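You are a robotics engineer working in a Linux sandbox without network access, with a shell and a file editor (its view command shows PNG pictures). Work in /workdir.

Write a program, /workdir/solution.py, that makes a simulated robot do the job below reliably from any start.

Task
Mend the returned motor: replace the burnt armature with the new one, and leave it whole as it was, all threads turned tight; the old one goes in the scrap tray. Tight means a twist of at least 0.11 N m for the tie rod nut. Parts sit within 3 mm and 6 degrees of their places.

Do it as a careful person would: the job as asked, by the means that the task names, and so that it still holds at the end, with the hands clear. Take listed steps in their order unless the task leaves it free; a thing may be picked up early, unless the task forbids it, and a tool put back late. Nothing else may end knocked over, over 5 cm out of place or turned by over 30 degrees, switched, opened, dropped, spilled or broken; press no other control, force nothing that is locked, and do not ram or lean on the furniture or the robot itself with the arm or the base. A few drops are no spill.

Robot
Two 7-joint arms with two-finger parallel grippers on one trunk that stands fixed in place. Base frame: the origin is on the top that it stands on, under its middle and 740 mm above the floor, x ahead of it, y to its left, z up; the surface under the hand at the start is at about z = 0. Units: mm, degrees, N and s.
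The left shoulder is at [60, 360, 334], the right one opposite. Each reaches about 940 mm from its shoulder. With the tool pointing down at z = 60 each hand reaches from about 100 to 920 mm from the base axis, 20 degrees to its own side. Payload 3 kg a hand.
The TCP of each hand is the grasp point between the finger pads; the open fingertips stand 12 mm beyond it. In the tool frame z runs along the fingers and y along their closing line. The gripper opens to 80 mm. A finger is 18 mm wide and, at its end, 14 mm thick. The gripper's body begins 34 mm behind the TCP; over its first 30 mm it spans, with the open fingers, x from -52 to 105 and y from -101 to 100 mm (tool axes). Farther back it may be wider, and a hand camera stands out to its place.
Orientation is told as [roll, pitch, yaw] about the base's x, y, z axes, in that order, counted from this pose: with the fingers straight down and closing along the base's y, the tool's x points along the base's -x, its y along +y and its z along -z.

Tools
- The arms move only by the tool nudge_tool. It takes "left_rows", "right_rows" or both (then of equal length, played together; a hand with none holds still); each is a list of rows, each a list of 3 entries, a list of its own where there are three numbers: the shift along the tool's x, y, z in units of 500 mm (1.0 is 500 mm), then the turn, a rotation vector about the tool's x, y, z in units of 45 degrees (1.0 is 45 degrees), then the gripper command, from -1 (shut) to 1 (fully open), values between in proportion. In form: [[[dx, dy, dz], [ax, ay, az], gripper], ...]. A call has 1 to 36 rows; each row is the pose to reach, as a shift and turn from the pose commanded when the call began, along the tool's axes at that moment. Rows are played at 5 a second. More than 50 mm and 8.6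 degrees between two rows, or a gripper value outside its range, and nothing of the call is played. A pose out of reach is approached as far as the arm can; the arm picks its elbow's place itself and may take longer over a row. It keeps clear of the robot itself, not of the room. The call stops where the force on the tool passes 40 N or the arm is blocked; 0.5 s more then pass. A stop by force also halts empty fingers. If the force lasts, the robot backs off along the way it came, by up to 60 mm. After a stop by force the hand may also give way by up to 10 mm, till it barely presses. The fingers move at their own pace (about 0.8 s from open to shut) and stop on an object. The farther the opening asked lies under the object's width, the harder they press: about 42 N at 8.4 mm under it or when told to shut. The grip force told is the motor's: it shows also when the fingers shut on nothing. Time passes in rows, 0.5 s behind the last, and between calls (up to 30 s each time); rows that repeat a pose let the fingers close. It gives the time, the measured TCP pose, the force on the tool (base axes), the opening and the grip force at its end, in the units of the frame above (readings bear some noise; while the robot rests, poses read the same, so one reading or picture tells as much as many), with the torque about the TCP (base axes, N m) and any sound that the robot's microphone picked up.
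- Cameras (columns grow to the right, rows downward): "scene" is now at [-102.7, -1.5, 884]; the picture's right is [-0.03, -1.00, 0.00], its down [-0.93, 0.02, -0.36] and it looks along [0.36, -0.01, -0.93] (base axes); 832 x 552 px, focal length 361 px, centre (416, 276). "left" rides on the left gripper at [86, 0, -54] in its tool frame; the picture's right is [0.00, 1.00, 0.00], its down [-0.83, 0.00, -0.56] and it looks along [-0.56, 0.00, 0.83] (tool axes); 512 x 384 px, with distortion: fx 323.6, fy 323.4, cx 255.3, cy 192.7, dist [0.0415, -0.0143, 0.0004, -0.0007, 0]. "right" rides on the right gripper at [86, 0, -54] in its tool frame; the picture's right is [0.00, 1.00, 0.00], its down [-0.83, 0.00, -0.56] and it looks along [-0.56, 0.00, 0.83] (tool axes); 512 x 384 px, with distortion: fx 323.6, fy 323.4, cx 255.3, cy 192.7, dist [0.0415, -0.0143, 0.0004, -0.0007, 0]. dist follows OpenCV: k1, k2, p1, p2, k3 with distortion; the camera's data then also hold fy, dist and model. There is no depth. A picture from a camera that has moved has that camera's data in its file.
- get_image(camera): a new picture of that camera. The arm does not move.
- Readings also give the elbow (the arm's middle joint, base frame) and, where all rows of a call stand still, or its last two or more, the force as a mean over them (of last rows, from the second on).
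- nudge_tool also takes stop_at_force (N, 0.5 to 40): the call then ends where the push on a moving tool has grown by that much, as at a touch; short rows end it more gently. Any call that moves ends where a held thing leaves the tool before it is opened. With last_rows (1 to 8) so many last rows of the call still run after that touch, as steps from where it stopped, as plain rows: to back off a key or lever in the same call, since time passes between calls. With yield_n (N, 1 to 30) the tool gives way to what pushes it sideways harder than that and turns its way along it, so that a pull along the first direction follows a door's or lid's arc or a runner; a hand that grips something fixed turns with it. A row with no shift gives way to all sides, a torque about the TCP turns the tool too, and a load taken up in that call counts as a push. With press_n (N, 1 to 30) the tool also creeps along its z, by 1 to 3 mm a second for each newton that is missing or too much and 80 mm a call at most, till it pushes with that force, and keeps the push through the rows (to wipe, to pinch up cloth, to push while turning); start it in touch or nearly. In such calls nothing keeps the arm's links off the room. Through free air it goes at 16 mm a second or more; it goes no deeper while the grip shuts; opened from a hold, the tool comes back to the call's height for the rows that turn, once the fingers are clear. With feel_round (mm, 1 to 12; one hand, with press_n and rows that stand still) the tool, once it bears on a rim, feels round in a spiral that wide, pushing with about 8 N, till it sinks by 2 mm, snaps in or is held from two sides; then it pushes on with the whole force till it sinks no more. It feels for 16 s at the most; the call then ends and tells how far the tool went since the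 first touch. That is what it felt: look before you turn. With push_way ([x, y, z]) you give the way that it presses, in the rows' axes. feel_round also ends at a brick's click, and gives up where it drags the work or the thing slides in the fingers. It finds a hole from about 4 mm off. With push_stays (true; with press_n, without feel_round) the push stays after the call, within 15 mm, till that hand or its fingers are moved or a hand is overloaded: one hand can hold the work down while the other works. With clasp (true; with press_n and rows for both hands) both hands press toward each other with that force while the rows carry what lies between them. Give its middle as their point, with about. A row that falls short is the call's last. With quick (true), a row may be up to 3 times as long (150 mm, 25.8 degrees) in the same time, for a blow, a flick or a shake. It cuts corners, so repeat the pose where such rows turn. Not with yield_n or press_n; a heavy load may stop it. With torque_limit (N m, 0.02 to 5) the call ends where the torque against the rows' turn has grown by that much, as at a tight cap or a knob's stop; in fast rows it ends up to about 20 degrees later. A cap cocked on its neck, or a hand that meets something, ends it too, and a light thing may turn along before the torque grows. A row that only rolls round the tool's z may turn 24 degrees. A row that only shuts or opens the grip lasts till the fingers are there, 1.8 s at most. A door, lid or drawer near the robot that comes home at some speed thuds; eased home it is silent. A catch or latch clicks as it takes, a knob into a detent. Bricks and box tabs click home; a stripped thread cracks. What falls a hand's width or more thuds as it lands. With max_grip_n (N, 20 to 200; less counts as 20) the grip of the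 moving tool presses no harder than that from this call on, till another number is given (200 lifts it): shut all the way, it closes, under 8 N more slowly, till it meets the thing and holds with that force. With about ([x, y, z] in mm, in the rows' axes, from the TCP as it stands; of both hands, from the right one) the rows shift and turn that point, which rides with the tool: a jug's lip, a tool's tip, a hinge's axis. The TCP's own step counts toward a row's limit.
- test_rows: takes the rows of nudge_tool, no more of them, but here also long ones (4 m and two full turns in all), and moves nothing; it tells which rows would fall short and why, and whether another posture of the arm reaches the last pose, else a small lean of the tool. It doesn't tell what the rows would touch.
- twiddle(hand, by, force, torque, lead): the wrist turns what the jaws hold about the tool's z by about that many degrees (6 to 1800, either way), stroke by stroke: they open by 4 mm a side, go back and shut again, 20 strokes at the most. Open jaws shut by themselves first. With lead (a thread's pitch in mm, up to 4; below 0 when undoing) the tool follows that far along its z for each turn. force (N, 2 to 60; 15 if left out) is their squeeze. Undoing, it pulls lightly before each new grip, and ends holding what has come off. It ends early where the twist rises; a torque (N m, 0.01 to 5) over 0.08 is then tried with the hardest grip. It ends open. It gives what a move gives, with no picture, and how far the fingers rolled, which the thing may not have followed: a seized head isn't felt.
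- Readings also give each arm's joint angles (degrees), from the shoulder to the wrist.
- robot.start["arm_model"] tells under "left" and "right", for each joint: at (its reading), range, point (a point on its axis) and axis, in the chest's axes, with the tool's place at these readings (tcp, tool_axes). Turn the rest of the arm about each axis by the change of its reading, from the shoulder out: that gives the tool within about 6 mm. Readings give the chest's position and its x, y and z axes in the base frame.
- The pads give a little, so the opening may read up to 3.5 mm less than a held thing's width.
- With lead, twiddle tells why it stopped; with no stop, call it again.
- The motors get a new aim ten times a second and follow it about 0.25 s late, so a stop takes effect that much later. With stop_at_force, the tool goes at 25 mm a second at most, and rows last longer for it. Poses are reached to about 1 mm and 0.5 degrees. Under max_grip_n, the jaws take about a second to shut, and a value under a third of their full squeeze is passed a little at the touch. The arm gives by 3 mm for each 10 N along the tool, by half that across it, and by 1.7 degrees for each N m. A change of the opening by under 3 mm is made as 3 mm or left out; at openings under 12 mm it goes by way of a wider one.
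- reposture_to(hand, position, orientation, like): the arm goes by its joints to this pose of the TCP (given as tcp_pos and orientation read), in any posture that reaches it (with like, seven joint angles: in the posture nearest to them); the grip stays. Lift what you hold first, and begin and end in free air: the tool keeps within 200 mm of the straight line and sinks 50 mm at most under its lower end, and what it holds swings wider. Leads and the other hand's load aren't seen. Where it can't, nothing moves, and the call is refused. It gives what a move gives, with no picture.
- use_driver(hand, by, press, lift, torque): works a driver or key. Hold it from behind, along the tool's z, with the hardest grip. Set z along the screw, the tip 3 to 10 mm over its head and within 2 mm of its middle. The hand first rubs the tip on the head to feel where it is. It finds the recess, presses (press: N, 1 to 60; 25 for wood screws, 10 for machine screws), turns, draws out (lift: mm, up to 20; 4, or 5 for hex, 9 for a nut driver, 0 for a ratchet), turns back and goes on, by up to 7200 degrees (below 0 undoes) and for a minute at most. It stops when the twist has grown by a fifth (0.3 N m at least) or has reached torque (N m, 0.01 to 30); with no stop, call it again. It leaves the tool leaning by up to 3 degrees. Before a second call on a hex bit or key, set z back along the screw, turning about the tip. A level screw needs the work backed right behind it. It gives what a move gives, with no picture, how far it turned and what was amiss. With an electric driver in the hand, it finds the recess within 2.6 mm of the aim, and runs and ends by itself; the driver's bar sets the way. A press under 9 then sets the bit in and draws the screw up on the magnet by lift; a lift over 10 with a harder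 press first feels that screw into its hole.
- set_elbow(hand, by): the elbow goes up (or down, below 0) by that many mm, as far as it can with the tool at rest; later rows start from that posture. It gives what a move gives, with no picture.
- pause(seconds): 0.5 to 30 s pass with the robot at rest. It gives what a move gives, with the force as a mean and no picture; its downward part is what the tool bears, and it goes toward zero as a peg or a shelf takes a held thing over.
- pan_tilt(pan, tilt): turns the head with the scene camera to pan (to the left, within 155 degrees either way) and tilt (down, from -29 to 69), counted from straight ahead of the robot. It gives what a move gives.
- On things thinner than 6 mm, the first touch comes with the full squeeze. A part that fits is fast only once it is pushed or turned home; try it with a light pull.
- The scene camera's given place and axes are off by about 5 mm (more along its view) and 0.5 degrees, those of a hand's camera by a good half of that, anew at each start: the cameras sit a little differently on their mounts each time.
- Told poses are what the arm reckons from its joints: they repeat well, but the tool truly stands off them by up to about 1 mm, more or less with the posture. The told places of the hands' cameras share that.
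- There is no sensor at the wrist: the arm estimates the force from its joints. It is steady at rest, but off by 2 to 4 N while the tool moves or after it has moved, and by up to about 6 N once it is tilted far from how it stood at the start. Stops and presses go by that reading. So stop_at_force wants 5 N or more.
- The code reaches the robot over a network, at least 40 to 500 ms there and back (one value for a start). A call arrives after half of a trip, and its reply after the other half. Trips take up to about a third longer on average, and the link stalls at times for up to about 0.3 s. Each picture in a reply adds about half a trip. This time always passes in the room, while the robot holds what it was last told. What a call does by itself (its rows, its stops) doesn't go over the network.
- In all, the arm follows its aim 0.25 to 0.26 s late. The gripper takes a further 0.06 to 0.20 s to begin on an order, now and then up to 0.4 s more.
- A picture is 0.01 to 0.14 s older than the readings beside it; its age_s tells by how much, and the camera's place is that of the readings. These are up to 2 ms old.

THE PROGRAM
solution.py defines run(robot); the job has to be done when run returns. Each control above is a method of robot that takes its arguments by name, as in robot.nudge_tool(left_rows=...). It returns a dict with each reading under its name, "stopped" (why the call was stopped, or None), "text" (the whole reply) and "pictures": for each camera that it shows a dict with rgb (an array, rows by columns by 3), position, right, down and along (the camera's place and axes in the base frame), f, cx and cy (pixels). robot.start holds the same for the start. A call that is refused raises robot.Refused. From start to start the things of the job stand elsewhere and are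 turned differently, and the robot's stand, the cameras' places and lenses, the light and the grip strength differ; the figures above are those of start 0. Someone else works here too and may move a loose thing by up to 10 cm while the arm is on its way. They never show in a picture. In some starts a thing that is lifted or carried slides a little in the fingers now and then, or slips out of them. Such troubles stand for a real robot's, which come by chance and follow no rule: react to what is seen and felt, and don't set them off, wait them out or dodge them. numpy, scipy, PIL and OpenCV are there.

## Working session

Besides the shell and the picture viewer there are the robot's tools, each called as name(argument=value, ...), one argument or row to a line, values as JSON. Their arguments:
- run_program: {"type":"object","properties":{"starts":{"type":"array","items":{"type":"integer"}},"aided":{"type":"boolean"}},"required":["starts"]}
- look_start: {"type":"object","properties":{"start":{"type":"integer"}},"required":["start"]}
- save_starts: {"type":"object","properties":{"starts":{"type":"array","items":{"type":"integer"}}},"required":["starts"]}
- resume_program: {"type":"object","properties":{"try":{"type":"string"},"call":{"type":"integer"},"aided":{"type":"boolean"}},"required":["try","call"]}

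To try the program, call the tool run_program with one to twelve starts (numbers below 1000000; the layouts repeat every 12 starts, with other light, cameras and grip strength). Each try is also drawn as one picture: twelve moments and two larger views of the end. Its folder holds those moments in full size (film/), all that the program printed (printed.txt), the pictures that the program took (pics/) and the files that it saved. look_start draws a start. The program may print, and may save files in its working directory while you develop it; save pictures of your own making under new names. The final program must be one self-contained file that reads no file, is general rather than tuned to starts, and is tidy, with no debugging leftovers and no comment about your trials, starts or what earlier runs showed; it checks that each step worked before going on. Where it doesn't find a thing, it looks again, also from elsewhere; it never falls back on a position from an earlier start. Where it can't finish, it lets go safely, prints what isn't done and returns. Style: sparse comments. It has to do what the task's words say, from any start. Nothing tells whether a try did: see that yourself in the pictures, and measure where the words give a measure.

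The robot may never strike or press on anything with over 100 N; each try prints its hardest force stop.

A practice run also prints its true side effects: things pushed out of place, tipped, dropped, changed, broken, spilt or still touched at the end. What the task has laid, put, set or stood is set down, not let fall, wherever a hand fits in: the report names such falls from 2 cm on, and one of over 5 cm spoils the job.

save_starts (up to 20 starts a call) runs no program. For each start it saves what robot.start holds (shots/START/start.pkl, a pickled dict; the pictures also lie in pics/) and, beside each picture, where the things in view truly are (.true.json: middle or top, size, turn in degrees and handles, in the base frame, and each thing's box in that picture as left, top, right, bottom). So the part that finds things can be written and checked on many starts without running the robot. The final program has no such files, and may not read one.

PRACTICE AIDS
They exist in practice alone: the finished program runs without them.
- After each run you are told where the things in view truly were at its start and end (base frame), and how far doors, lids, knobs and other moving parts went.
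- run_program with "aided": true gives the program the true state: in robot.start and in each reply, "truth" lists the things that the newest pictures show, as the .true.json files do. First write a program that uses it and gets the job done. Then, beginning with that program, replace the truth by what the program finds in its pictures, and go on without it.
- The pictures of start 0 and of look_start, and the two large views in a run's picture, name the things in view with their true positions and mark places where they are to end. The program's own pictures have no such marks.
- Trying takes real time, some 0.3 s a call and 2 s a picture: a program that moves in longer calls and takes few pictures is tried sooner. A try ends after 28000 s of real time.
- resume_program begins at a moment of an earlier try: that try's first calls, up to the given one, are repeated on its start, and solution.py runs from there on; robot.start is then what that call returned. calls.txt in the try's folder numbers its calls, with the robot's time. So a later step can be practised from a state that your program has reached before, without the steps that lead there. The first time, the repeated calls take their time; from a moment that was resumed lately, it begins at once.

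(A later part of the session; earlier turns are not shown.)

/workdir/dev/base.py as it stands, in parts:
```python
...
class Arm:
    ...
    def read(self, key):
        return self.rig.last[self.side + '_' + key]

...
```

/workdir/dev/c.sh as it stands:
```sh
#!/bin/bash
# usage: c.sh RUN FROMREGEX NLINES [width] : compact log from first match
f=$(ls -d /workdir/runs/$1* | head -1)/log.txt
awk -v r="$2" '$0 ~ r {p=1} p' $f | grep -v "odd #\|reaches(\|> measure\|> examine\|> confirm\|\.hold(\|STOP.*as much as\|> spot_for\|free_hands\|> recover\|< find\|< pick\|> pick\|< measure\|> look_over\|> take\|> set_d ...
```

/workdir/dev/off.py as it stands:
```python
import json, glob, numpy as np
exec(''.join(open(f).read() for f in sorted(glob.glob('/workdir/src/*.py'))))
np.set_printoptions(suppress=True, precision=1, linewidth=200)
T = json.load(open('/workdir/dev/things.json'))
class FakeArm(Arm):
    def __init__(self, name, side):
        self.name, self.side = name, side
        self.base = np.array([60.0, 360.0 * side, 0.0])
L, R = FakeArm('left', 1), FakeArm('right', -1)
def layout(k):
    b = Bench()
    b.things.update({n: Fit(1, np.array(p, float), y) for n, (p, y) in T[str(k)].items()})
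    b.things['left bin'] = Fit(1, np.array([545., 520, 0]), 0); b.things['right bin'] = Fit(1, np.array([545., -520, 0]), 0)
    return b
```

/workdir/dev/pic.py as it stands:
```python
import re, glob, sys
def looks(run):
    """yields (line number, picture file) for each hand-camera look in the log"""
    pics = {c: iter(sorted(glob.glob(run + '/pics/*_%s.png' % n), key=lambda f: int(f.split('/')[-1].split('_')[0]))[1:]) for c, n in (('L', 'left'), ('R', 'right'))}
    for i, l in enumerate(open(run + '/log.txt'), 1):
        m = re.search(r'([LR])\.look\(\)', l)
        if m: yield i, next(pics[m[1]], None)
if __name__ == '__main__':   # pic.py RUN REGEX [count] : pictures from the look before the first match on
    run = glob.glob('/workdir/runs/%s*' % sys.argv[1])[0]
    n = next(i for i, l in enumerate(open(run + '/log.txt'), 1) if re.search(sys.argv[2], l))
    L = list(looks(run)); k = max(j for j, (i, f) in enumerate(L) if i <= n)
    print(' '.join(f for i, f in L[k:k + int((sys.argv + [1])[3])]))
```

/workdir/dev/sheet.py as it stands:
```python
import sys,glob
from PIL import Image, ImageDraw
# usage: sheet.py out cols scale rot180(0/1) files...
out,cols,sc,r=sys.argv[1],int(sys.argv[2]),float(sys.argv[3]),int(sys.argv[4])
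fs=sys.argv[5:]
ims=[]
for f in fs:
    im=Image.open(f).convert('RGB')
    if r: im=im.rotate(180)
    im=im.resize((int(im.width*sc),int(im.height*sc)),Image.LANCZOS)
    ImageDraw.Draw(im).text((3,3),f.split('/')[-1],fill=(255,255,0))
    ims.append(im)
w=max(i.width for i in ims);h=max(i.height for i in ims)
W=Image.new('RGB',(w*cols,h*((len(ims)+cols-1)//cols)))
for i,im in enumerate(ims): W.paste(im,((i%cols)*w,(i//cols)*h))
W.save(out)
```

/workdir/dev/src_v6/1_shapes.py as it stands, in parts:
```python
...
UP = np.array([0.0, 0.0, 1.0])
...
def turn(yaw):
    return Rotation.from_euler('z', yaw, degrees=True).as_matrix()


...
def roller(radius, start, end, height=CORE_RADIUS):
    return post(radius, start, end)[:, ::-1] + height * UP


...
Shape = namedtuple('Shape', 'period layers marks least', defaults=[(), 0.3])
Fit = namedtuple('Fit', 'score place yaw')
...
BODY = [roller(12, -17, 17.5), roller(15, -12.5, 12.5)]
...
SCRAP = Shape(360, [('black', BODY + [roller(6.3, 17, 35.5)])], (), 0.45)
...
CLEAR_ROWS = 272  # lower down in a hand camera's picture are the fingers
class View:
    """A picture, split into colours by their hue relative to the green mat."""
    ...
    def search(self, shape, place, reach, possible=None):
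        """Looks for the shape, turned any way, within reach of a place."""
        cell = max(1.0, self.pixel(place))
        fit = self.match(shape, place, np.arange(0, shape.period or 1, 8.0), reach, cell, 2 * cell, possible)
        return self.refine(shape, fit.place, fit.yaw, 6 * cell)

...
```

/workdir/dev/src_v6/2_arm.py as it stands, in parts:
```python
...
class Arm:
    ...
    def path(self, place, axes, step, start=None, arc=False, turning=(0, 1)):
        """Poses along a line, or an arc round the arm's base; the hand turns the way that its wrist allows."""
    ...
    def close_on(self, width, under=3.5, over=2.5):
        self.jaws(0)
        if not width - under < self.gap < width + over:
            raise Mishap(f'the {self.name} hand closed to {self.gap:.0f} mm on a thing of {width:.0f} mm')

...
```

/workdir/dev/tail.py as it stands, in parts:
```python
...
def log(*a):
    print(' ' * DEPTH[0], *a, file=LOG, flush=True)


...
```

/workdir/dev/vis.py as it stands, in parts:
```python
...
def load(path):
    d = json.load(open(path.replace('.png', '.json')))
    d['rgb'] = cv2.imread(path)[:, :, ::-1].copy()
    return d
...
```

```bash
cd /workdir && cp -r src dev/src_v7 && dev/c.sh 047_start174 "STEP 2 " 60 170 | grep -v "look()" | sed -n '18,60p'
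```

```text
 L.roll(-257.14 0.70) -> False | #72 t154 p[209.9 -118.4 131.4] ypr[11.1 -0.1 0. ] gap 13.8/33 j[58 13 -5 87]
 L.roll(257.14) -> False | #74 t159 p[209.2 -118.8 131.9] ypr[113.5 0.1 0. ] gap 23.9/0 j[20 49 -26 -155]
 L.close_on(14.50) | #75 t160 p[209.8 -118.5 131.4] ypr[113.8 0. 0. ] gap 14/34 j[20 49 -26 -154]
 L.roll(-257.14 0.70) -> False | #76 t164 p[209.7 -118.6 131.8] ypr[11.1 0.2 0.1] gap 13.8/34 j[58 13 -5 87]
 L.roll(257.14) -> False | #78 t168 p[209.8 -118.7 132.1] ypr[113.3 0.2 -0.2] gap 23.9/0 j[20 50 -27 -154]
 L.close_on(14.50) | #79 t170 p[209.9 -118.6 132. ] ypr[113.8 0. 0.2] gap 14/34 j[20 50 -26 -155]
 L.roll(-257.14 0.70) -> False | #80 t173 p[209.7 -118.4 132.4] ypr[10.9 -0.1 0. ] gap 13.8/35 j[58 13 -5 87]
 L.roll(257.14) -> False | #82 t178 p[209.8 -118.5 132.5] ypr[113.6 0.1 0.1] gap 23.9/0 j[21 49 -25 -155]
 L.close_on(14.50) | #83 t179 p[209.6 -118.5 132.4] ypr[113.8 0.1 0. ] gap 14/34 j[21 49 -25 -155]
 L.roll(-257.14 0.70) -> False | #84 t182 p[209.9 -118.5 132.9] ypr[11. -0.2 0. ] gap 13.8/33 j[59 12 -5 87]
 L.roll(257.14) -> False | #86 t187 p[209.1 -118.8 133.6] ypr[113.4 0.1 0.2] gap 23.9/0 j[20 50 -25 -155]
 L.close_on(14.50) | #87 t189 p[209.2 -118.6 133.5] ypr[113.5 0.1 0.1] gap 14/34 j[20 50 -25 -155]
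 L.roll(-257.14 0.70) -> False | #88 t192 p[210. -118.3 133.6] ypr[11.1 0.1 0. ] gap 13.8/34 j[58 13 -5 87]
 L.roll(257.14) -> False | #90 t197 p[209.3 -118.5 134.1] ypr[113.2 0. 0.2] gap 23.9/0 j[20 49 -25 -156]
 L.close_on(14.50) | #91 t198 p[209.6 -118.2 134. ] ypr[113.8 0.1 0.1] gap 14/35 j[20 49 -25 -155]
 L.roll(-257.14 0.70) -> False | #92 t202 p[209.8 -118.3 134.3] ypr[10.9 0.1 0. ] gap 13.8/33 j[58 13 -5 87]
 L.roll(257.14) -> False | #94 t206 p[209.8 -118.4 134. ] ypr[113.1 0. 0.2] gap 23.9/0 j[20 49 -25 -156]
 L.close_on(14.50) | #95 t208 p[209.7 -118.4 134. ] ypr[113.6 -0.1 0.2] gap 14/34 j[21 49 -25 -156]
 L.roll(-257.14 0.70) -> False | #96 t211 p[210.4 -118.1 134.2] ypr[11.2 0. -0.3] gap 13.8/34 j[58 13 -5 87]
 L.roll(257.14) -> False | #98 t216 p[210.1 -118.9 134.5] ypr[113.5 0. -0.1] gap 23.9/0 j[22 47 -24 -156]
 TWIDDLE fingers rolled: -270 / strokes: 2 / stopped: it has come off its thread and is still held
 STOP #99 twiddle it has come off its thread and is still held
 L.twiddle(by=-720 lead=-0.70 force=40 torque=0.40) -> (it has come off its thread and is still held 270.00) | #99 t226 p[209.3 -118.8 140. ] ypr[23.8 0. 0.1] gap 14/34 j
 > park(L)
 < spot_for -> Fit(13.62 [304. -138. 0.] 180) 
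 !! set_down(L Fit(13.62 [304. -138. 0.] 180) Grasp([0. 0. 15.] [14.5 30.5 0. 0. 0. 0. ])) the first nut slipped out of the left hand 
 !! park(L) the first nut slipped out of the left hand 
 !! take_off(first nut) the first nut slipped out of the left hand 
 > clear_shield(first nut)
 truth rear bearing [210, -150, 106] yaw -90 tilt 0
 truth end shield [210, -150, 102] yaw -90 tilt 1
 truth tie rod nut [281, -151, 7] yaw -140 tilt 90
 search(NUT [209.55 -149.55 115. ] 26) -> Fit(0.00 [176.48 -182.62 115. ] 0) 
 > find(first nut )
 search(NUT [272.8 -133.5 0. ] 200 ) -> Fit(0.98 [281.35 -150.67 0. ] 0) 
 search(NUT [281.35 -150.67 0. ] 110 ) -> Fit(0.89 [280.8 -151.09 0. ] 0) 
 trace(LYING_NUT [280.8 -151.09 0. ]) -> Fit(0.84 [280.63 -150.98 0. ] 130.1) 
 discord(NUT Fit(0.89 [280.8 -151.09 0. ] 0)) -> inf 
 < look_over -> Fit(0.84 [280.63 -150.98 0. ] 130.1) {'first nut': 'lying'}
 < examine -> Fit(0.84 [280.63 -150.98 0. ] 130.1) {'first nut': 'lying'}
```

```bash
cd /workdir && dev/c.sh 047_start174 "STEP 15 " 75 190
```

```text
 ==== STEP 15 fit the first nut after call 533 t 1318.3
 > fit(first nut)
 L.look() -> | #536 t1321 p[208.9 -118.2 178.1] ypr[-27.8 0.1 -0.1] gap 24.4/0 j[107 -34 6 40]
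 truth end shield [210, -150, 102] yaw -90 tilt 0
 locate(ROD_TIP Fit(0.00 [208.94 -118.08 0. ] 0) 8.00) -> Fit(0.99 [208. -117.45 0. ] 0) 
 L.look() -> | #539 t1328 p[209.1 -118. 177.7] ypr[152.1 -0.3 0.2] gap 24.4/0 j[94 -21 4 -138]
 locate(ROD_TIP Fit(0.99 [208. -117.45 0. ] 0) 8.00) -> Fit(0.93 [210.11 -118.37 0. ] 0) 
 > fetch(first nut)
 > find(first nut)
 L.look() -> | #542 t1336 p[308.7 -199.4 75.3] ypr[-60.3 25.2 -0.2] gap 24.4/0 j[89 -31 25 -9]
 search(NUT [280.63 -150.98 0. ] 110 ) -> Fit(0.90 [280.99 -150.9 0. ] 0) 
 trace(LYING_NUT [280.99 -150.9 0. ]) -> Fit(0.84 [280.85 -150.76 0. ] 129.8) 
 discord(NUT Fit(0.90 [280.99 -150.9 0. ] 0)) -> 1.66 
 < look_over -> Fit(0.90 [280.99 -150.9 0. ] 0) {'first nut': 'unclear'}
 L.look() -> | #545 t1340 p[280.5 -150.3 145.2] ypr[-21.5 2.1 -0.3] gap 24.4/0 j[111 -45 29 24]
 locate(NUT Fit(0.90 [280.99 -150.9 0. ] 0) 14) -> Fit(0.91 [280.96 -154.34 0. ] 0) 
 L.look() -> | #548 t1347 p[281.2 -151.1 144.4] ypr[158. 2. -0.2] gap 24.4/0 j[83 -16 6 -139]
 locate(NUT Fit(0.91 [280.96 -154.34 0. ] 0) 14) -> Fit(0.86 [281.17 -150.56 0. ] 0) 
 L.look() -> | #549 t1347 p[281.2 -151.1 144.4] ypr[158. 2. -0.2] gap 24.4/0 j[83 -16 6 -139]
 discord(UPTURNED_NUT Fit(0.86 [281.07 -152.45 0. ] 0)) -> inf 
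 discord(NUT Fit(0.86 [281.07 -152.45 0. ] 0)) -> inf 
 < examine -> Fit(0.86 [281.07 -152.45 0. ] 0) 
 best_grasp(L [720] first nut) -> Grasp([0. 0. 15.] [14.5 30.5 180. 0. 0. 0. ]) 
 STOP #554 nudge_tool stopped in row 7 (left hand): the force on the tool passed its limit at 52 N (the readings are from after the stop); the commanded pose is now the mea
 ==== STEP 15 fit the first nut after call 555 t 1358.1
 > fit(first nut)
 L.look() -> | #558 t1360 p[208.9 -117.9 177.5] ypr[152.3 0.1 -0.3] gap 30.4/0 j[85 -12 1 -136]
 truth end shield [210, -149, 102] yaw -90 tilt 0
 locate(ROD_TIP Fit(0.00 [209.05 -117.91 0. ] 0) 8.00) -> Fit(0.94 [210.21 -118.4 0. ] 0) 
 L.look() -> | #561 t1367 p[209.2 -118.4 177.6] ypr[-27.4 -0. 0.2] gap 30.4/0 j[101 -28 5 41]
 locate(ROD_TIP Fit(0.94 [210.21 -118.4 0. ] 0) 8.00) -> Fit(0.99 [207.96 -117.66 0. ] 0) 
 > fetch(first nut)
 > find(first nut)
 L.look() -> | #564 t1370 p[281.2 -152.5 144.5] ypr[-21.6 2.4 0. ] gap 30.4/0 j[92 -26 16 33]
 locate(NUT Fit(0.86 [281.07 -152.45 0. ] 0) 14) -> Fit(0.92 [279.42 -152.31 0. ] 0) 
 L.look() -> | #569 t1390 p[280.8 -152.5 144.5] ypr[158.4 2.1 -0.2] gap 30.4/0 j[68 -1 -2 -132]
 locate(NUT Fit(0.92 [279.42 -152.31 0. ] 0) 14) -> Fit(0.87 [280.86 -150.82 0. ] 0) 
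 < examine -> Fit(0.87 [280.14 -151.57 0. ] 0) 
 best_grasp(L [720] first nut) -> Grasp([0. 0. 16.67] [14.5 26.5 180. -20. 0. 21.67]) 
 L.look() -> | #575 t1397 p[280.3 -151.9 62. ] ypr[-179.9 -20.1 0.2] gap 26.5/0 j[59 3 23 -136]
 L.feel([280.14 -151.57 16.67]) -> False | #576 t1403 p[280.5 -151.9 16.7] ypr[-179.9 -20.1 0.2] gap 26.5/0 j[58 4 23 -137]
 L.close_on(14.50 7 6.00) | #577 t1405 p[280.4 -151.9 16.7] ypr[180. -20.1 0.2] gap 17.4/34 j[58 4 23 -137]
 > park(L None)
 < spot_for -> Fit(11.37 [256. 30. 0.] 330) 
 L.feel([256. 30. 15.35]) -> True | #583 t1419 p[256.1 29.9 16.7] ypr[150.1 -20. 0.1] gap 17.4/34 j[54 2 15 -167]
 L.release(33.40) | #584 t1421 p[256.1 29.9 16.7] ypr[150.1 -20. 0.1] gap 33.3/0 j[54 2 15 -167]
 > find(first nut)
 L.look() -> | #588 t1425 p[255.8 30. 69.7] ypr[165.6 0.2 -0.1] gap 33.3/0 j[63 -3 1 -136]
 truth tie rod nut [257, 30, 7] yaw -170 tilt 90
 locate(NUT Fit(11.37 [256. 30. 0.] 330) 14) -> Fit(0.66 [258.61 32.67 0. ] 330) 
 L.look() -> | #591 t1432 p[255.9 29.8 70.2] ypr[-14.2 0.1 0.4] gap 33.3/0 j[98 -33 24 27]
 locate(NUT Fit(0.66 [258.61 32.67 0. ] 330) 14) -> Fit(0.70 [254.34 30.05 0. ] 330) 
 < examine -> Fit(0.66 [256.47 31.36 0. ] 330) 
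 best_grasp(L [720] first nut) -> Grasp([0. 0. 15.] [14.5 30.5 0. 0. 0. 0. ]) 
 L.look() -> | #597 t1438 p[256.7 30.8 59.9] ypr[-30.1 0. -0.1] gap 30.4/0 j[93 -27 28 8]
 L.feel([256.47 31.36 15. ]) -> False | #598 t1444 p[256.4 31.5 14.9] ypr[-30. 0. 0.] gap 30.4/0 j[80 -12 42 -2]
 L.close_on(14.50 7 6.00) | #599 t1446 p[256.3 31.4 15. ] ypr[-30. 0. 0.] gap 17.4/34 j[80 -12 42 -2]
 > lower_onto(first nut)
 L.feel([209.08 -118.03 140. ]) -> False | #603 t1455 p[209.2 -118. 139.7] ypr[13. 0.2 0. ] gap 17.4/34 j[107 -34 13 75]
 L.settle([209.08 -118.03 124. ] ypr[13.3 0. 0. ] [-0.17 0. 15. ]) | #608 t1465 p[208.7 -117.7 139.3] ypr[13. 0.2 0. ] gap 17.4/34 j[107 -33 13 76]
 L.feel([208.98 -118.09 126. ] 6 1.50) -> True | #609 t1467 p[208.2 -118.2 136.9] ypr[13. 0.2 0. ] gap 17.4/34 j[106 -32 13 75]
 L.settle([208.21 -118.24 124. ] ypr[13.3 0. 0. ] [-0.17 0. 15. ]) | #612 t1472 p[207.9 -118.1 138.4] ypr[13.4 -0.3 -0.1] gap 17.4/34 j[107 -33 12 77]
 L.feel([207.53 -118.49 126. ] 6 1.50) -> True | #613 t1474 p[207.6 -118.5 136.7] ypr[13.5 -0.3 -0.1] gap 17.4/34 j[106 -32 13 77]
 L.settle([209.96 -117.82 124. ] ypr[13.3 0. 0. ] [-0.17 0. 15. ]) | #618 t1483 p[209.7 -118. 138.6] ypr[13.5 0.2 0. ] gap 17.4/34 j[105 -32 13 76]
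 L.feel([209.18 -117.82 126. ] 6 1.50) -> True | #619 t1485 p[209.9 -118. 136.8] ypr[13.5 0.2 0. ] gap 17.4/34 j[105 -31 13 76]
 L.settle([208.46 -117.38 124. ] ypr[13.3 0. 0. ] [-0.17 0. 15. ]) | #625 t1496 p[208.4 -117.8 139.2] ypr[13.5 0.2 0. ] gap 17.4/33 j[104 -31 12 77]
 L.feel([208.54 -117.82 126. ] 6 1.50) -> True | #626 t1498 p[208.1 -117.8 136.7] ypr[13.5 0.2 0. ] gap 17.4/35 j[104 -30 12 77]
 L.settle([209.7 -118.68 124. ] ypr[13.3 0. 0. ] [-0.17 0. 15. ]) | #631 t1508 p[209.4 -118.5 138.5] ypr[13. -0.3 -0.1] gap 17.4/34 j[104 -30 11 77]
 L.feel([209.26 -119.48 126. ] 6 1.50) -> True | #632 t1509 p[209.3 -118.6 136.5] ypr[13. -0.3 -0.1] gap 17.4/34 j[104 -30 11 77]
 L.settle([209.34 -117.17 124. ] ypr[13.3 0. 0. ] [-0.17 0. 15. ]) | #638 t1520 p[208.9 -117.2 138.7] ypr[13.3 -0.1 0.3] gap 17.4/34 j[103 -29 11 77]
 L.feel([208.91 -116.85 126. ] 6 1.50) -> True | #639 t1522 p[208.7 -117.4 136.6] ypr[13.3 -0.1 0.3] gap 17.4/34 j[103 -29 11 77]
 L.settle([208.82 -118.89 124. ] ypr[13.3 0. 0. ] [-0.17 0. 15. ]) | #641 t1526 p[208.6 -119. 138.8] ypr[13.3 -0. -0.2] gap 17.4/34 j[103 -29 11 77]
 L.feel([208.66 -118.93 126. ] 6 1.50) -> True | #642 t1528 p[208.8 -119.2 136.4] ypr[13.3 -0. -0.2] gap 17.4/34 j[102 -29 12 77]
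 L.settle([207.14 -118.49 124. ] ypr[13.3 0. 0. ] [-0.17 0. 15. ]) | #646 t1535 p[207. -118.4 139.2] ypr[13.3 -0.1 0.2] gap 17.4/34 j[102 -28 10 78]
 L.feel([206.5 -119.07 126. ] 6 1.50) -> True | #647 t1537 p[206.8 -119. 136.4] ypr[13.3 -0.1 0.3] gap 17.4/34 j[102 -28 11 78]
```

```bash
cd /workdir && dev/c.sh 047_start177 "STEP 5 " 62 170; echo; dev/c.sh 047_start170 "STEP 5 " 40 170 | grep -i "close_on\|feel\|truth"
```

```text
 ==== STEP 5 take out the old armature after call 435 t 457.2
 > hand_over_old()
 > probe(bearing)
 > touch([210.59 -149.62 160. ] -89.94 8 103.20 7.00)
 L.feel([210.59 -149.62 115.3 ] 7.00 1.50) -> True | #439 t470 p[211.6 -150.4 121.3] ypr[-89.9 0. 0. ] gap 7/0 j[93 -19 11 -24]
 < touch -> 109.20 
 < probe -> 102.20 
 > grip_at([210.59 -149.62 107.7 ] -89.94 33)
 L.feel([210.59 -149.62 107.7 ]) -> False | #444 t479 p[210.7 -149.5 108.1] ypr[-89.9 0. 0.1] gap 33.1/0 j[91 -17 11 -24]
 < grip_at -> L 
 L.close_on(19) | #445 t480 p[210.7 -149.4 108. ] ypr[-89.9 0. 0.1] gap 17.4/38 j[91 -17 11 -24]
 > present()
 R.reposture([400. -460. 380.] -90) | #451 t496 p[400. -460.1 380.2] ypr[-89.8 -0.2 0. ] gap 52/0 j[-16 0 0 73]
 R.feel([320. 98.19 349.15]) -> False | #456 t513 p[319.9 98.2 349.8] ypr[-90.1 115.1 0.2] gap 52/0 j[33 12 140 17]
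 !! R.close_on(30) the right hand closed to 43 mm on a thing of 30 mm | #457 t515 p[320. 98.1 349.7] ypr[-90.2 115.1 0.1] gap 43.4/37 j[33 12 140 17]
 !! hand_over_old() the right hand closed to 43 mm on a thing of 30 mm 
 ==== STEP 5 take out the old armature after call 458 t 515.8
 > hand_over_old()
 > present()
 !! R.close_on(30) the right hand closed to 43 mm on a thing of 30 mm | #460 t519 p[320. 98.1 349.5] ypr[-90.1 115.1 0.2] gap 43.4/38 j[33 12 140 17]
 !! hand_over_old() the right hand closed to 43 mm on a thing of 30 mm 
 ==== STEP 5 take out the old armature after call 461 t 519.7
 > hand_over_old()
 > present()
 R.close_on(30) | #463 t522 p[320.3 98.1 350.1] ypr[-90.2 115.1 0.2] gap 29.2/38 j[33 12 140 17]
 ==== STEP 6 take off the bearing after call 463 t 522.3
 > strip(bearing 102)
 > park(L)
 < spot_for -> Fit(9.76 [280. 90. 0.] 0) 
 L.feel([280. 90. 13.]) -> False | #475 t560 p[279.8 89.7 13.2] ypr[-0.1 0. 0. ] gap 17.4/38 j[57 0 26 31]
 L.release(33.40) | #476 t561 p[279.9 89.7 13.3] ypr[-0.1 0. 0. ] gap 33.4/0 j[57 0 26 31]
 ==== STEP 7 take off the spacer after call 477 t 562.3
 > strip(spacer 94)
 > present()
 R.feel([320. 98.19 349.15]) -> False | #484 t586 p[320.4 98.6 349.6] ypr[-90. 115. 0.2] gap 29.2/38 j[32 12 139 17]
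 > probe_held(-90)
 > touch([320. 100. 451.] -90 0 391.70 6)
 L.feel([320. 100. 403.8] 6 1.50) -> True | #488 t594 p[320.4 99.8 414.3] ypr[-89.9 0. 0.2] gap 0/26 j[88 -33 -22 -23]
 < touch -> 402.20 
 < probe_held -> -3.50 
 > grip_at([320. 100. 397.] -90 25.60)
 L.feel([320. 100. 397.]) -> False | #493 t602 p[320.2 100.1 396.5] ypr[-90.4 0. -0.3] gap 25.9/0 j[87 -34 -22 -24]
 < grip_at -> L 
 L.close_on(12 over=2.50) | #494 t604 p[320.4 100.2 396.5] ypr[-90.3 0. -0.3] gap 11.1/38 j[87 -34 -22 -24]
 L.feel([320. 100. 432.2]) -> False | #495 t608 p[320.3 100.4 432.3] ypr[-90.4 0. -0.3] gap 11.1/38 j[88 -32 -21 -24]
 > park(L)
 < spot_for -> Fit(7.53 [328. -330. 0.] 0) 
 L.feel([328. -330. 13.]) -> False | #506 t641 p[328.1 -330.2 15.4] ypr[0.1 0. -0.3] gap 11.1/37 j[58 14 -16 76]
 L.release(27.10) | #507 t643 p[328.2 -330.2 15.2] ypr[0.1 0.1 -0.2] gap 27.1/0 j[58 14 -16 76]
 ==== STEP 8 take off the ring after call 508 t 644.3
 > strip(ring 73.50)
 > present()
 R.feel([320. 98.19 349.15]) -> False | #515 t669 p[320.2 98. 348.8] ypr[-89.7 115.2 0.1] gap 29.2/38 j[29 15 139 17]
 > probe_held(-90)
 > touch([320. 100. 451.] -90 0 391.70 6)
 L.feel([320. 100. 403.8] 6 1.50) -> True | #519 t678 p[320.5 99.3 413.9] ypr[-90. 0.2 0.1] gap 0/29 j[17 22 13 -57]
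 < touch -> 401.80 
 < probe_held -> -3.90 
 > grip_at([320. 100. 377.5] -90 83.20)
 L.feel([320. 100. 377.5]) -> False | #524 t687 p[320.4 100.9 377.3] ypr[-90. -0.3 -0.4] gap 80/0 j[18 22 14 -58]
 < grip_at -> L 
 L.close_on(44 over=32) | #525 t688 p[320.6 100.8 377.6] ypr[-90. -0.4 -0.2] gap 43.8/38 j[18 22 14 -58]

 L.feel([209.7 -150.29 115.3 ] 7.00 1.50) -> True | #184 t436 p[209.7 -151. 121.4] ypr[-90.2 0.2 0.2] gap 7.8/0 j[95 -21 12 -24]
 L.feel([209.7 -150.29 107.8 ]) -> False | #189 t446 p[209.9 -150.3 108.1] ypr[-89.7 0.2 -0.3] gap 32.9/0 j[93 -18 12 -25]
 L.close_on(19) | #190 t447 p[209.8 -150.1 108.1] ypr[-89.7 -0.3 -0.3] gap 17.7/26 j[93 -18 13 -25]
 R.feel([320. 98.19 349.15]) -> False | #201 t482 p[319.5 97.7 349.5] ypr[-90.1 115. -0.3] gap 52.1/0 j[32 12 140 17]
 !! R.close_on(30) the right hand closed to 43 mm on a thing of 30 mm | #202 t484 p[319.4 97.6 349.5] ypr[-90.1 115. 0.2] gap 43.1/26 j[32 12 140 17]
 R.close_on(30) | #205 t488 p[319.7 97.8 349.7] ypr[-90.2 115. 0.2] gap 29.4/26 j[32 12 140 17]
 L.feel([280. 54. 13.]) -> False | #217 t528 p[280.1 53.8 12.9] ypr[-149.9 0.2 -0.1] gap 17.7/26 j[87 -21 56 -137]
 R.feel([320. 98.19 349.15]) -> False | #226 t555 p[320.1 97.9 349.3] ypr[-90. 115. 0.] gap 29.1/26 j[33 12 139 17]
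 L.feel([320. 100. 403.8] 6 1.50) -> True | #230 t565 p[320.4 99.5 412.6] ypr[-90.3 -0.1 0.2] gap 0/21 j[82 -29 -19 -27]
 L.feel([320. 100. 395.3]) -> False | #235 t574 p[319.8 100.1 395.4] ypr[-89.8 -0.1 -0.3] gap 26/0 j[81 -29 -18 -27]
 L.close_on(12 over=2.50) | #236 t575 p[319.9 100.3 395.3] ypr[-89.7 0.2 -0.3] gap 11.2/26 j[81 -29 -18 -27]
 L.feel([320. 100. 432.2]) -> False | #237 t580 p[320. 100.6 431.9] ypr[-89.8 0.2 -0.3] gap 11.2/27 j[82 -28 -18 -27]
```

```bash
cd /workdir && grep -c "!! R.close_on(30) the right hand closed to 4" runs/04[1-7]*/log.txt | grep -v ":0"; cat runs/04[137]*/printed.txt | grep Trouble | sed 's/[0-9]\+/N/g' | cut -c1-130 | sort | uniq -c | sort -rn | head -50
```

```text
runs/041_start129/log.txt:1
runs/043_start140/log.txt:1
runs/047_start170/log.txt:1
runs/047_start177/log.txt:2
     10 Trouble in "tighten the nuts": the fingers did not pass the second nut
     10 Trouble in "fit the shield": the shield does not go on
      9 Trouble in "lay the new armature ready": the armature seems to have moved
      9 Trouble in "fit the first nut": the right hand has no room at the first nut
      9 Trouble in "fit the bearing": the right hand has no room at the bearing
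      5 Trouble in "take out the old armature": the right hand closed to N mm on a thing of N mm
      5 Trouble in "lay the new armature ready": the right hand closed to N mm on a thing of N mm
      4 Trouble in letting go: the right hand fell short of its aim
      4 Trouble in letting go: the left hand fell short of its aim
      3 Trouble in "lay the new armature ready": the left hand closed to N mm on a thing of N mm
      3 Trouble in "fit the bearing": the left hand fell short of its aim
      3 Trouble in "fit the bearing": the left hand closed to N mm on a thing of N mm
      3 Trouble in "fit the bearing": the hand met something beside the bearing
      3 Trouble in "fit the bearing": the bearing slipped out of the left hand
      3 Trouble in "fit the armature": the armature seems to have moved
      2 Trouble in "take off the shield": the shield slipped out of the left hand
      2 Trouble in "take off the ring": the ring slipped out of the left hand
      2 Trouble in "scrap the old armature": the tray seems to have moved
      2 Trouble in "lay the new armature ready": the right hand fell short of its aim
      2 Trouble in "lay the new armature ready": the armature slipped out of the left hand
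      2 Trouble in "fit the armature": the armature slipped out of the right hand
      1 Trouble in "take off the second nut": the second nut slipped out of the left hand
      1 Trouble in "take off the first nut": the first nut slipped out of the left hand
      1 Trouble in "scrap the old armature": the right hand was stopped: stopped (right hand): the arm was blocked; the commanded pose is 
      1 Trouble in "scrap the old armature": the right hand was stopped: stopped (right hand): the arm was blocked (hand on something outs
      1 Trouble in "scrap the old armature": the old armature is not seen in the tray
      1 Trouble in "fit the spacer": the spacer seems to have moved
      1 Trouble in "fit the spacer": the left hand closed to N mm on a thing of N mm
      1 Trouble in "fit the shield": the shield slipped out of the left hand
      1 Trouble in "fit the shield": the shield seems to have moved
      1 Trouble in "fit the second nut": the second nut slipped out of the left hand
      1 Trouble in "fit the ring": the ring slipped out of the left hand
      1 Trouble in "fit the ring": the ring does not stay upright
      1 Trouble in "fit the first nut": the left hand was stopped: stopped in row N (left hand): the force on the tool passed its limit at
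      1 Trouble in "fit the first nut": the first nut seems to have moved
      1 Trouble in "fit the first nut": the first nut does not go on
      1 Trouble in "fit the bearing": the bearing seems to have moved
      1 Trouble in "fit the armature": the armature slipped out of the left hand
```

```bash
cd /workdir && dev/c.sh 047_start171 "STEP 9 " 40 170
```

```text
 ==== STEP 9 scrap the old armature after call 323 t 754.8
 > scrap_old()
 > lay_in_tray(R)
 > look_into_tray(R)
 L.reposture([10. 920. 400.]) | #326 t767 p[9.8 919.9 399.8] ypr[49.9 -0.1 -0.1] gap 59.9/0 j[-84 -10 0 -45]
 R.look() -> | #332 t787 p[258.9 156.4 245.3] ypr[40. 25.3 0.1] gap 29.2/34 j[33 36 -1 30]
 truth brush ring [329, -235, 6] yaw -2 tilt 0
 truth burnt armature [255, 153, 242] yaw 37 tilt 86
 search(TRAY [215.95 120.18 0. ] 140) -> Fit(0.87 [217.59 122.71 0. ] 100.5) 
 search(SCRAP [217.59 122.71 0. ] 70) -> Fit(0.43 [283.26 191.68 0. ] 58.2) 
 < look_into_tray -> False {'ring': 'unclear'}
 best_grasp(R [30] tray) -> Grasp([0. 0. 23.] [30. 46. 360. 14. 0. 0.]) 
 R.look() -> | #337 t790 p[217. 122.7 153.3] ypr[100.4 14.1 -0.1] gap 29.2/34 j[33 41 -23 -10]
 truth burnt armature [218, 118, 149] yaw -80 tilt 97
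 R.feel([217.59 122.71 21. ]) -> True | #340 t798 p[217.5 123.1 23.7] ypr[100.2 14.2 -0.1] gap 29.2/34 j[41 30 -37 0]
 R.release(45.20) | #341 t799 p[217.6 123.1 23.7] ypr[100.2 14.2 -0.1] gap 45.1/0 j[41 30 -37 0]
 > look_into_tray(R)
 R.look() -> | #345 t804 p[245.9 170.9 244.9] ypr[60.5 25. 0.3] gap 45.1/0 j[38 36 -9 17]
 truth burnt armature [218, 121, 19] yaw -13 tilt 90
 search(TRAY [217.59 122.71 0. ] 140) -> Fit(0.92 [216.73 122.81 0. ] 100.5) 
 search(SCRAP [216.73 122.81 0. ] 70) -> Fit(0.44 [216.46 128.53 0. ] 281.5) 
 < look_into_tray -> False {'ring': 'unclear'}
 !! scrap_old() the old armature is not seen in the tray 
 ==== STEP 9 scrap the old armature after call 345 t 803.9
 > scrap_old()
 > look_into_tray(L)
 R.reposture([10. -920. 400.]) | #348 t815 p[10.6 -919.8 399.6] ypr[-50.1 0.3 0. ] gap 45.1/0 j[-88 -6 0 -44]
 L.reposture([400. 460. 380.]) | #349 t818 p[400.4 459.2 379.8] ypr[-28.7 0.1 0. ] gap 59.9/0 j[-17 1 0 -45]
 L.reposture([270. -60. 330.]) | #350 t821 p[269.9 -60.7 329.8] ypr[-108.4 0.1 0.1] gap 59.9/0 j[61 2 0 -45]
 L.look() -> | #353 t825 p[270.1 104.4 245.3] ypr[-20.1 25.1 -0.1] gap 59.9/0 j[44 0 11 19]
 search(TRAY [216.73 122.81 0. ] 140) -> Fit(0.91 [216.48 120.8 0. ] 100.4) 
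 search(SCRAP [216.48 120.8 0. ] 70) -> Fit(0.51 [216.58 126.08 0. ] 281.6) 
 < look_into_tray -> True {'ring': 'unclear'}
 ==== STEP 10 fit the armature after call 353 t 824.8
 > fit(armature)
 L.look() -> | #356 t828 p[209.2 -149.7 178.9] ypr[-28.8 0. -0.2] gap 59.9/0 j[57 16 -4 48]
 truth brass spacer [351, -307, 4] yaw 0 tilt 0
 locate(RODS Fit(0.70 [209.46 -149.89 0. ] -90) 8.00) -> Fit(0.88 [209.03 -149.16 0. ] -89.9) 
 L.look() -> | #359 t834 p[209.3 -149.2 178.4] ypr[151.2 0.1 0.1] gap 59.9/0 j[40 33 -10 -127]
 locate(RODS Fit(0.88 [209.03 -149.16 0. ] -89.9) 8.00) -> Fit(0.85 [208.95 -149.22 0. ] -89.8) 
```

```bash
cd /workdir && python - <<'EOF'
import glob,re
import numpy as np
for r in sorted(glob.glob('runs/04[1-7]*')):
    out=[]
    for l in open(r+'/log.txt'):
        m=re.search(r'search\(SCRAP \[\s*([-\d.]+)\s+([-\d.]+).*Fit\(([\d.]+) \[\s*([-\d.]+)\s+([-\d.]+)',l)
        if m:
            v=list(map(float,m.groups())); out.append('%.2f/%.0f'%(v[2],np.hypot(v[0]-v[3],v[1]-v[4])))
    if out: print(r[-3:],' '.join(out),end=' | ')
EOF
python dev/pic.py 047_start171 "search.SCRAP" 3
```

```text
128 0.16/70 0.67/3 | 129 0.44/96 0.54/6 | 130 0.40/92 0.51/16 | 131 0.43/82 0.61/4 | 132 0.27/25 0.71/8 | 133 0.20/85 0.42/99 0.61/4 | 134 0.40/76 0.35/82 0.59/10 | 135 0.43/92 0.48/5 | 136 0.32/75 0.60/2 | 137 0.35/98 0.49/9 | 138 0.21/69 0.61/18 | 139 0.31/91 0.74/2 | 140 0.23/87 0.63/12 | 141 0.48/93 0.64/10 | 142 0.50/99 0.65/6 | 143 0.22/74 0.59/12 | 144 0.24/57 0.67/9 | 145 0.28/93 0.53/5 | 146 0.36/83 0.57/5 | 148 0.22/65 0.60/4 | 149 0.43/94 0.59/5 | 150 0.32/84 0.51/17 | 151 0.26/93 0.54/11 | 156 0.36/39 0.65/5 | 157 0.37/77 0.62/6 | 159 0.43/93 0.62/5 | 160 0.32/86 0.56/9 | 163 0.25/94 0.56/2 | 164 0.31/80 0.55/8 | 166 0.50/96 0.56/4 | 167 0.39/91 0.59/11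 | 168 0.31/30 0.57/12 | 169 0.25/92 0.61/7 | 170 0.24/71 0.61/11 | 171 0.43/95 0.44/6 0.51/5 | 172 0.37/81 0.65/7 | 173 0.40/89 0.71/18 | 174 0.32/84 0.51/12 | 175 0.47/96 0.63/4 | 176 0.34/79 0.67/7 | 177 0.38/105 0.51/10 | 178 0.42/87 0.56/3 | 179 0.42/80 0.57/7 | /workdir/runs/047_start171/pics/381_right.png /workdir/runs/047_start171/pics/386_right.png /workdir/runs/047_start171/pics/395_right.png
```

```bash
cd /workdir && python dev/sheet.py /tmp/s.png 3 1 0 $(python dev/pic.py 047_start171 "search.SCRAP" 4 | cut -d' ' -f1,3,4)
```

```text
(no output)
```

View /tmp/s.png

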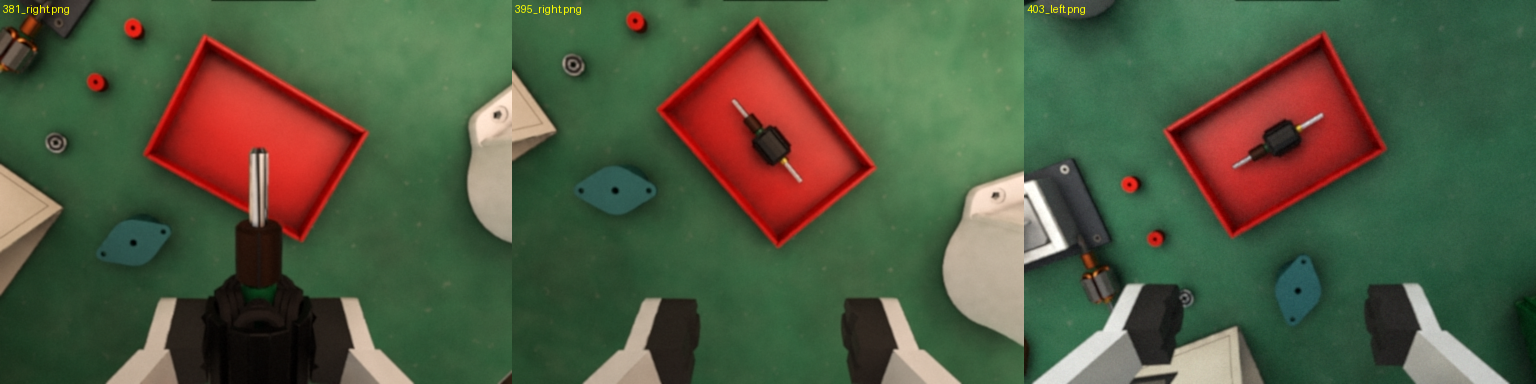

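```bash
cd /workdir && cat dev/fp.py | head -40
```

```text
# false-positive levels of the wide search, per shape, on saved pictures
import sys, re, glob, pickle
sys.path.insert(0, '/workdir/dev')
from vis import load
from off import *
from pic import looks
import bisect
def job_at(state):
    j = Job.__new__(Job); j.bench = Bench({k: Fit(*v) for k, v in state['things'].items()}); j.things = j.bench.things
    j.loose = set(state['rest']['loose']); return j
if __name__ == '__main__':
  out = {}
  for run in sorted(glob.glob('/workdir/runs/' + sys.argv[1])):
    states = {k: pickle.loads(v) for k, v in pickle.load(open(run + '/states.pkl', 'rb')).items()}
    lines = open(run + '/log.txt').read().split('\n')
    if any('!!' in l for l in lines): continue
    steps = [(i + 1, int(l.split()[2])) for i, l in enumerate(lines) if '==== STEP' in l]
    for n, f in looks(run):
        k = [s for i, s in steps if i <= n][-1]
        if k < 10 or k > 16 or not f: continue
        pic = load(f)
        for name in ('bearing', 'spacer', 'first nut', 'ring', 'shield', 'armature', OLD):
            j = job_at(states[k])
            v = j.isolate(View(pic, rows=CLEAR_ROWS), name)
            j.bench.blot(v, [x for x in (name, 'tray') if x in j.things], 0)
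            o, a = v.origin, v.axes[2] - 0.1 * v.axes[1]
            mid = o - a * o[2] / a[2]
            fit = v.search(SHAPES[name], mid, 130, j.bench.vacant)
            out.setdefault(name, []).append((round(fit.score, 2), f[14:], fit.place[:2].round()))
  for name, v in out.items():
    v.sort(key=lambda r: -r[0]); print(name, len(v), [r[0] for r in v[:12]]); [print('    ', r) for r in v[:3]]
```

```bash
cd /workdir && cat > dev/scrap.py <<'EOF'
import sys, re, glob
sys.path.insert(0, '/workdir/dev')
from vis import load
from off import *
from pic import looks
pos, neg = [], []
for run in sorted(glob.glob('/workdir/runs/04[1-7]*')):
    lines = open(run + '/log.txt').read().split('\n')
    L = list(looks(run)); first = True
    for i, l in enumerate(lines, 1):
        if 'search(SCRAP' not in l: continue
        m = re.search(r'Fit\(([\d.]+) \[\s*([-\d.]+)\s+([-\d.]+).*\] ([-\d.]+)\)', lines[i - 2])
        tray = Fit(1, np.array([float(m[2]), float(m[3]), 0]), float(m[4]))
        f = [f for n, f in L if n <= i][-1]
        v = View(load(f), rows=CLEAR_ROWS)
        v.colours['x'] = 1 - v.colours['red']
        inside = lambda p: (abs((p - tray.place) @ turn(tray.yaw))[..., :2] < [68, 46]).all(-1)
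        a = v.search(Shape(360, [('x', BODY + [roller(6.3, 17, 35.5)])]), tray.place + 4 * UP, 70, inside)
        (neg if first else pos).append((round(a.score, 2), run[-3:])); first = False
print(sorted(pos)[:12]); print(sorted(neg)[-12:])
EOF
python dev/scrap.py
```

```text
[(0.4, '131'), (0.4, '144'), (0.4, '179'), (0.41, '143'), (0.41, '164'), (0.41, '167'), (0.41, '168'), (0.41, '174'), (0.42, '135'), (0.42, '139'), (0.42, '141'), (0.42, '151')]
[(0.46, '175'), (0.46, '177'), (0.46, '178'), (0.47, '130'), (0.47, '134'), (0.47, '135'), (0.47, '166'), (0.47, '170'), (0.47, '173'), (0.48, '129'), (0.48, '141'), (0.48, '142')]
```

```bash
cd /workdir && sed -i "s/v.colours\['x'\] = 1 - v.colours\['red'\]/v.colours['x'] = v.colours['dark']/; s/^print(sorted(pos)/print(len(pos), sorted(pos)[-3:]); print(sorted(pos)/" dev/scrap.py && python dev/scrap.py; grep -n "black" src/*
```

```text
46 [(1.01, '172'), (1.02, '169'), (1.04, '146')]
[(0.28, '133'), (0.35, '134'), (0.63, '150'), (0.63, '174'), (0.67, '177'), (0.69, '142'), (0.71, '138'), (0.71, '163'), (0.71, '170'), (0.72, '151'), (0.75, '179'), (0.76, '139')]
[(0.44, '133'), (0.44, '143'), (0.45, '134'), (0.45, '160'), (0.45, '179'), (0.46, '138'), (0.46, '176'), (0.55, '156'), (0.58, '132'), (0.6, '146'), (0.62, '168'), (0.69, '163')]
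src/1_shapes.py:109:SCRAP = Shape(360, [('black', BODY + [roller(6.3, 17, 35.5)])], (), 0.45)
src/1_shapes.py:147:        colours = dict(solid=solid, dark=dark, black=ramp(dark, 0.35, 0.65),
```

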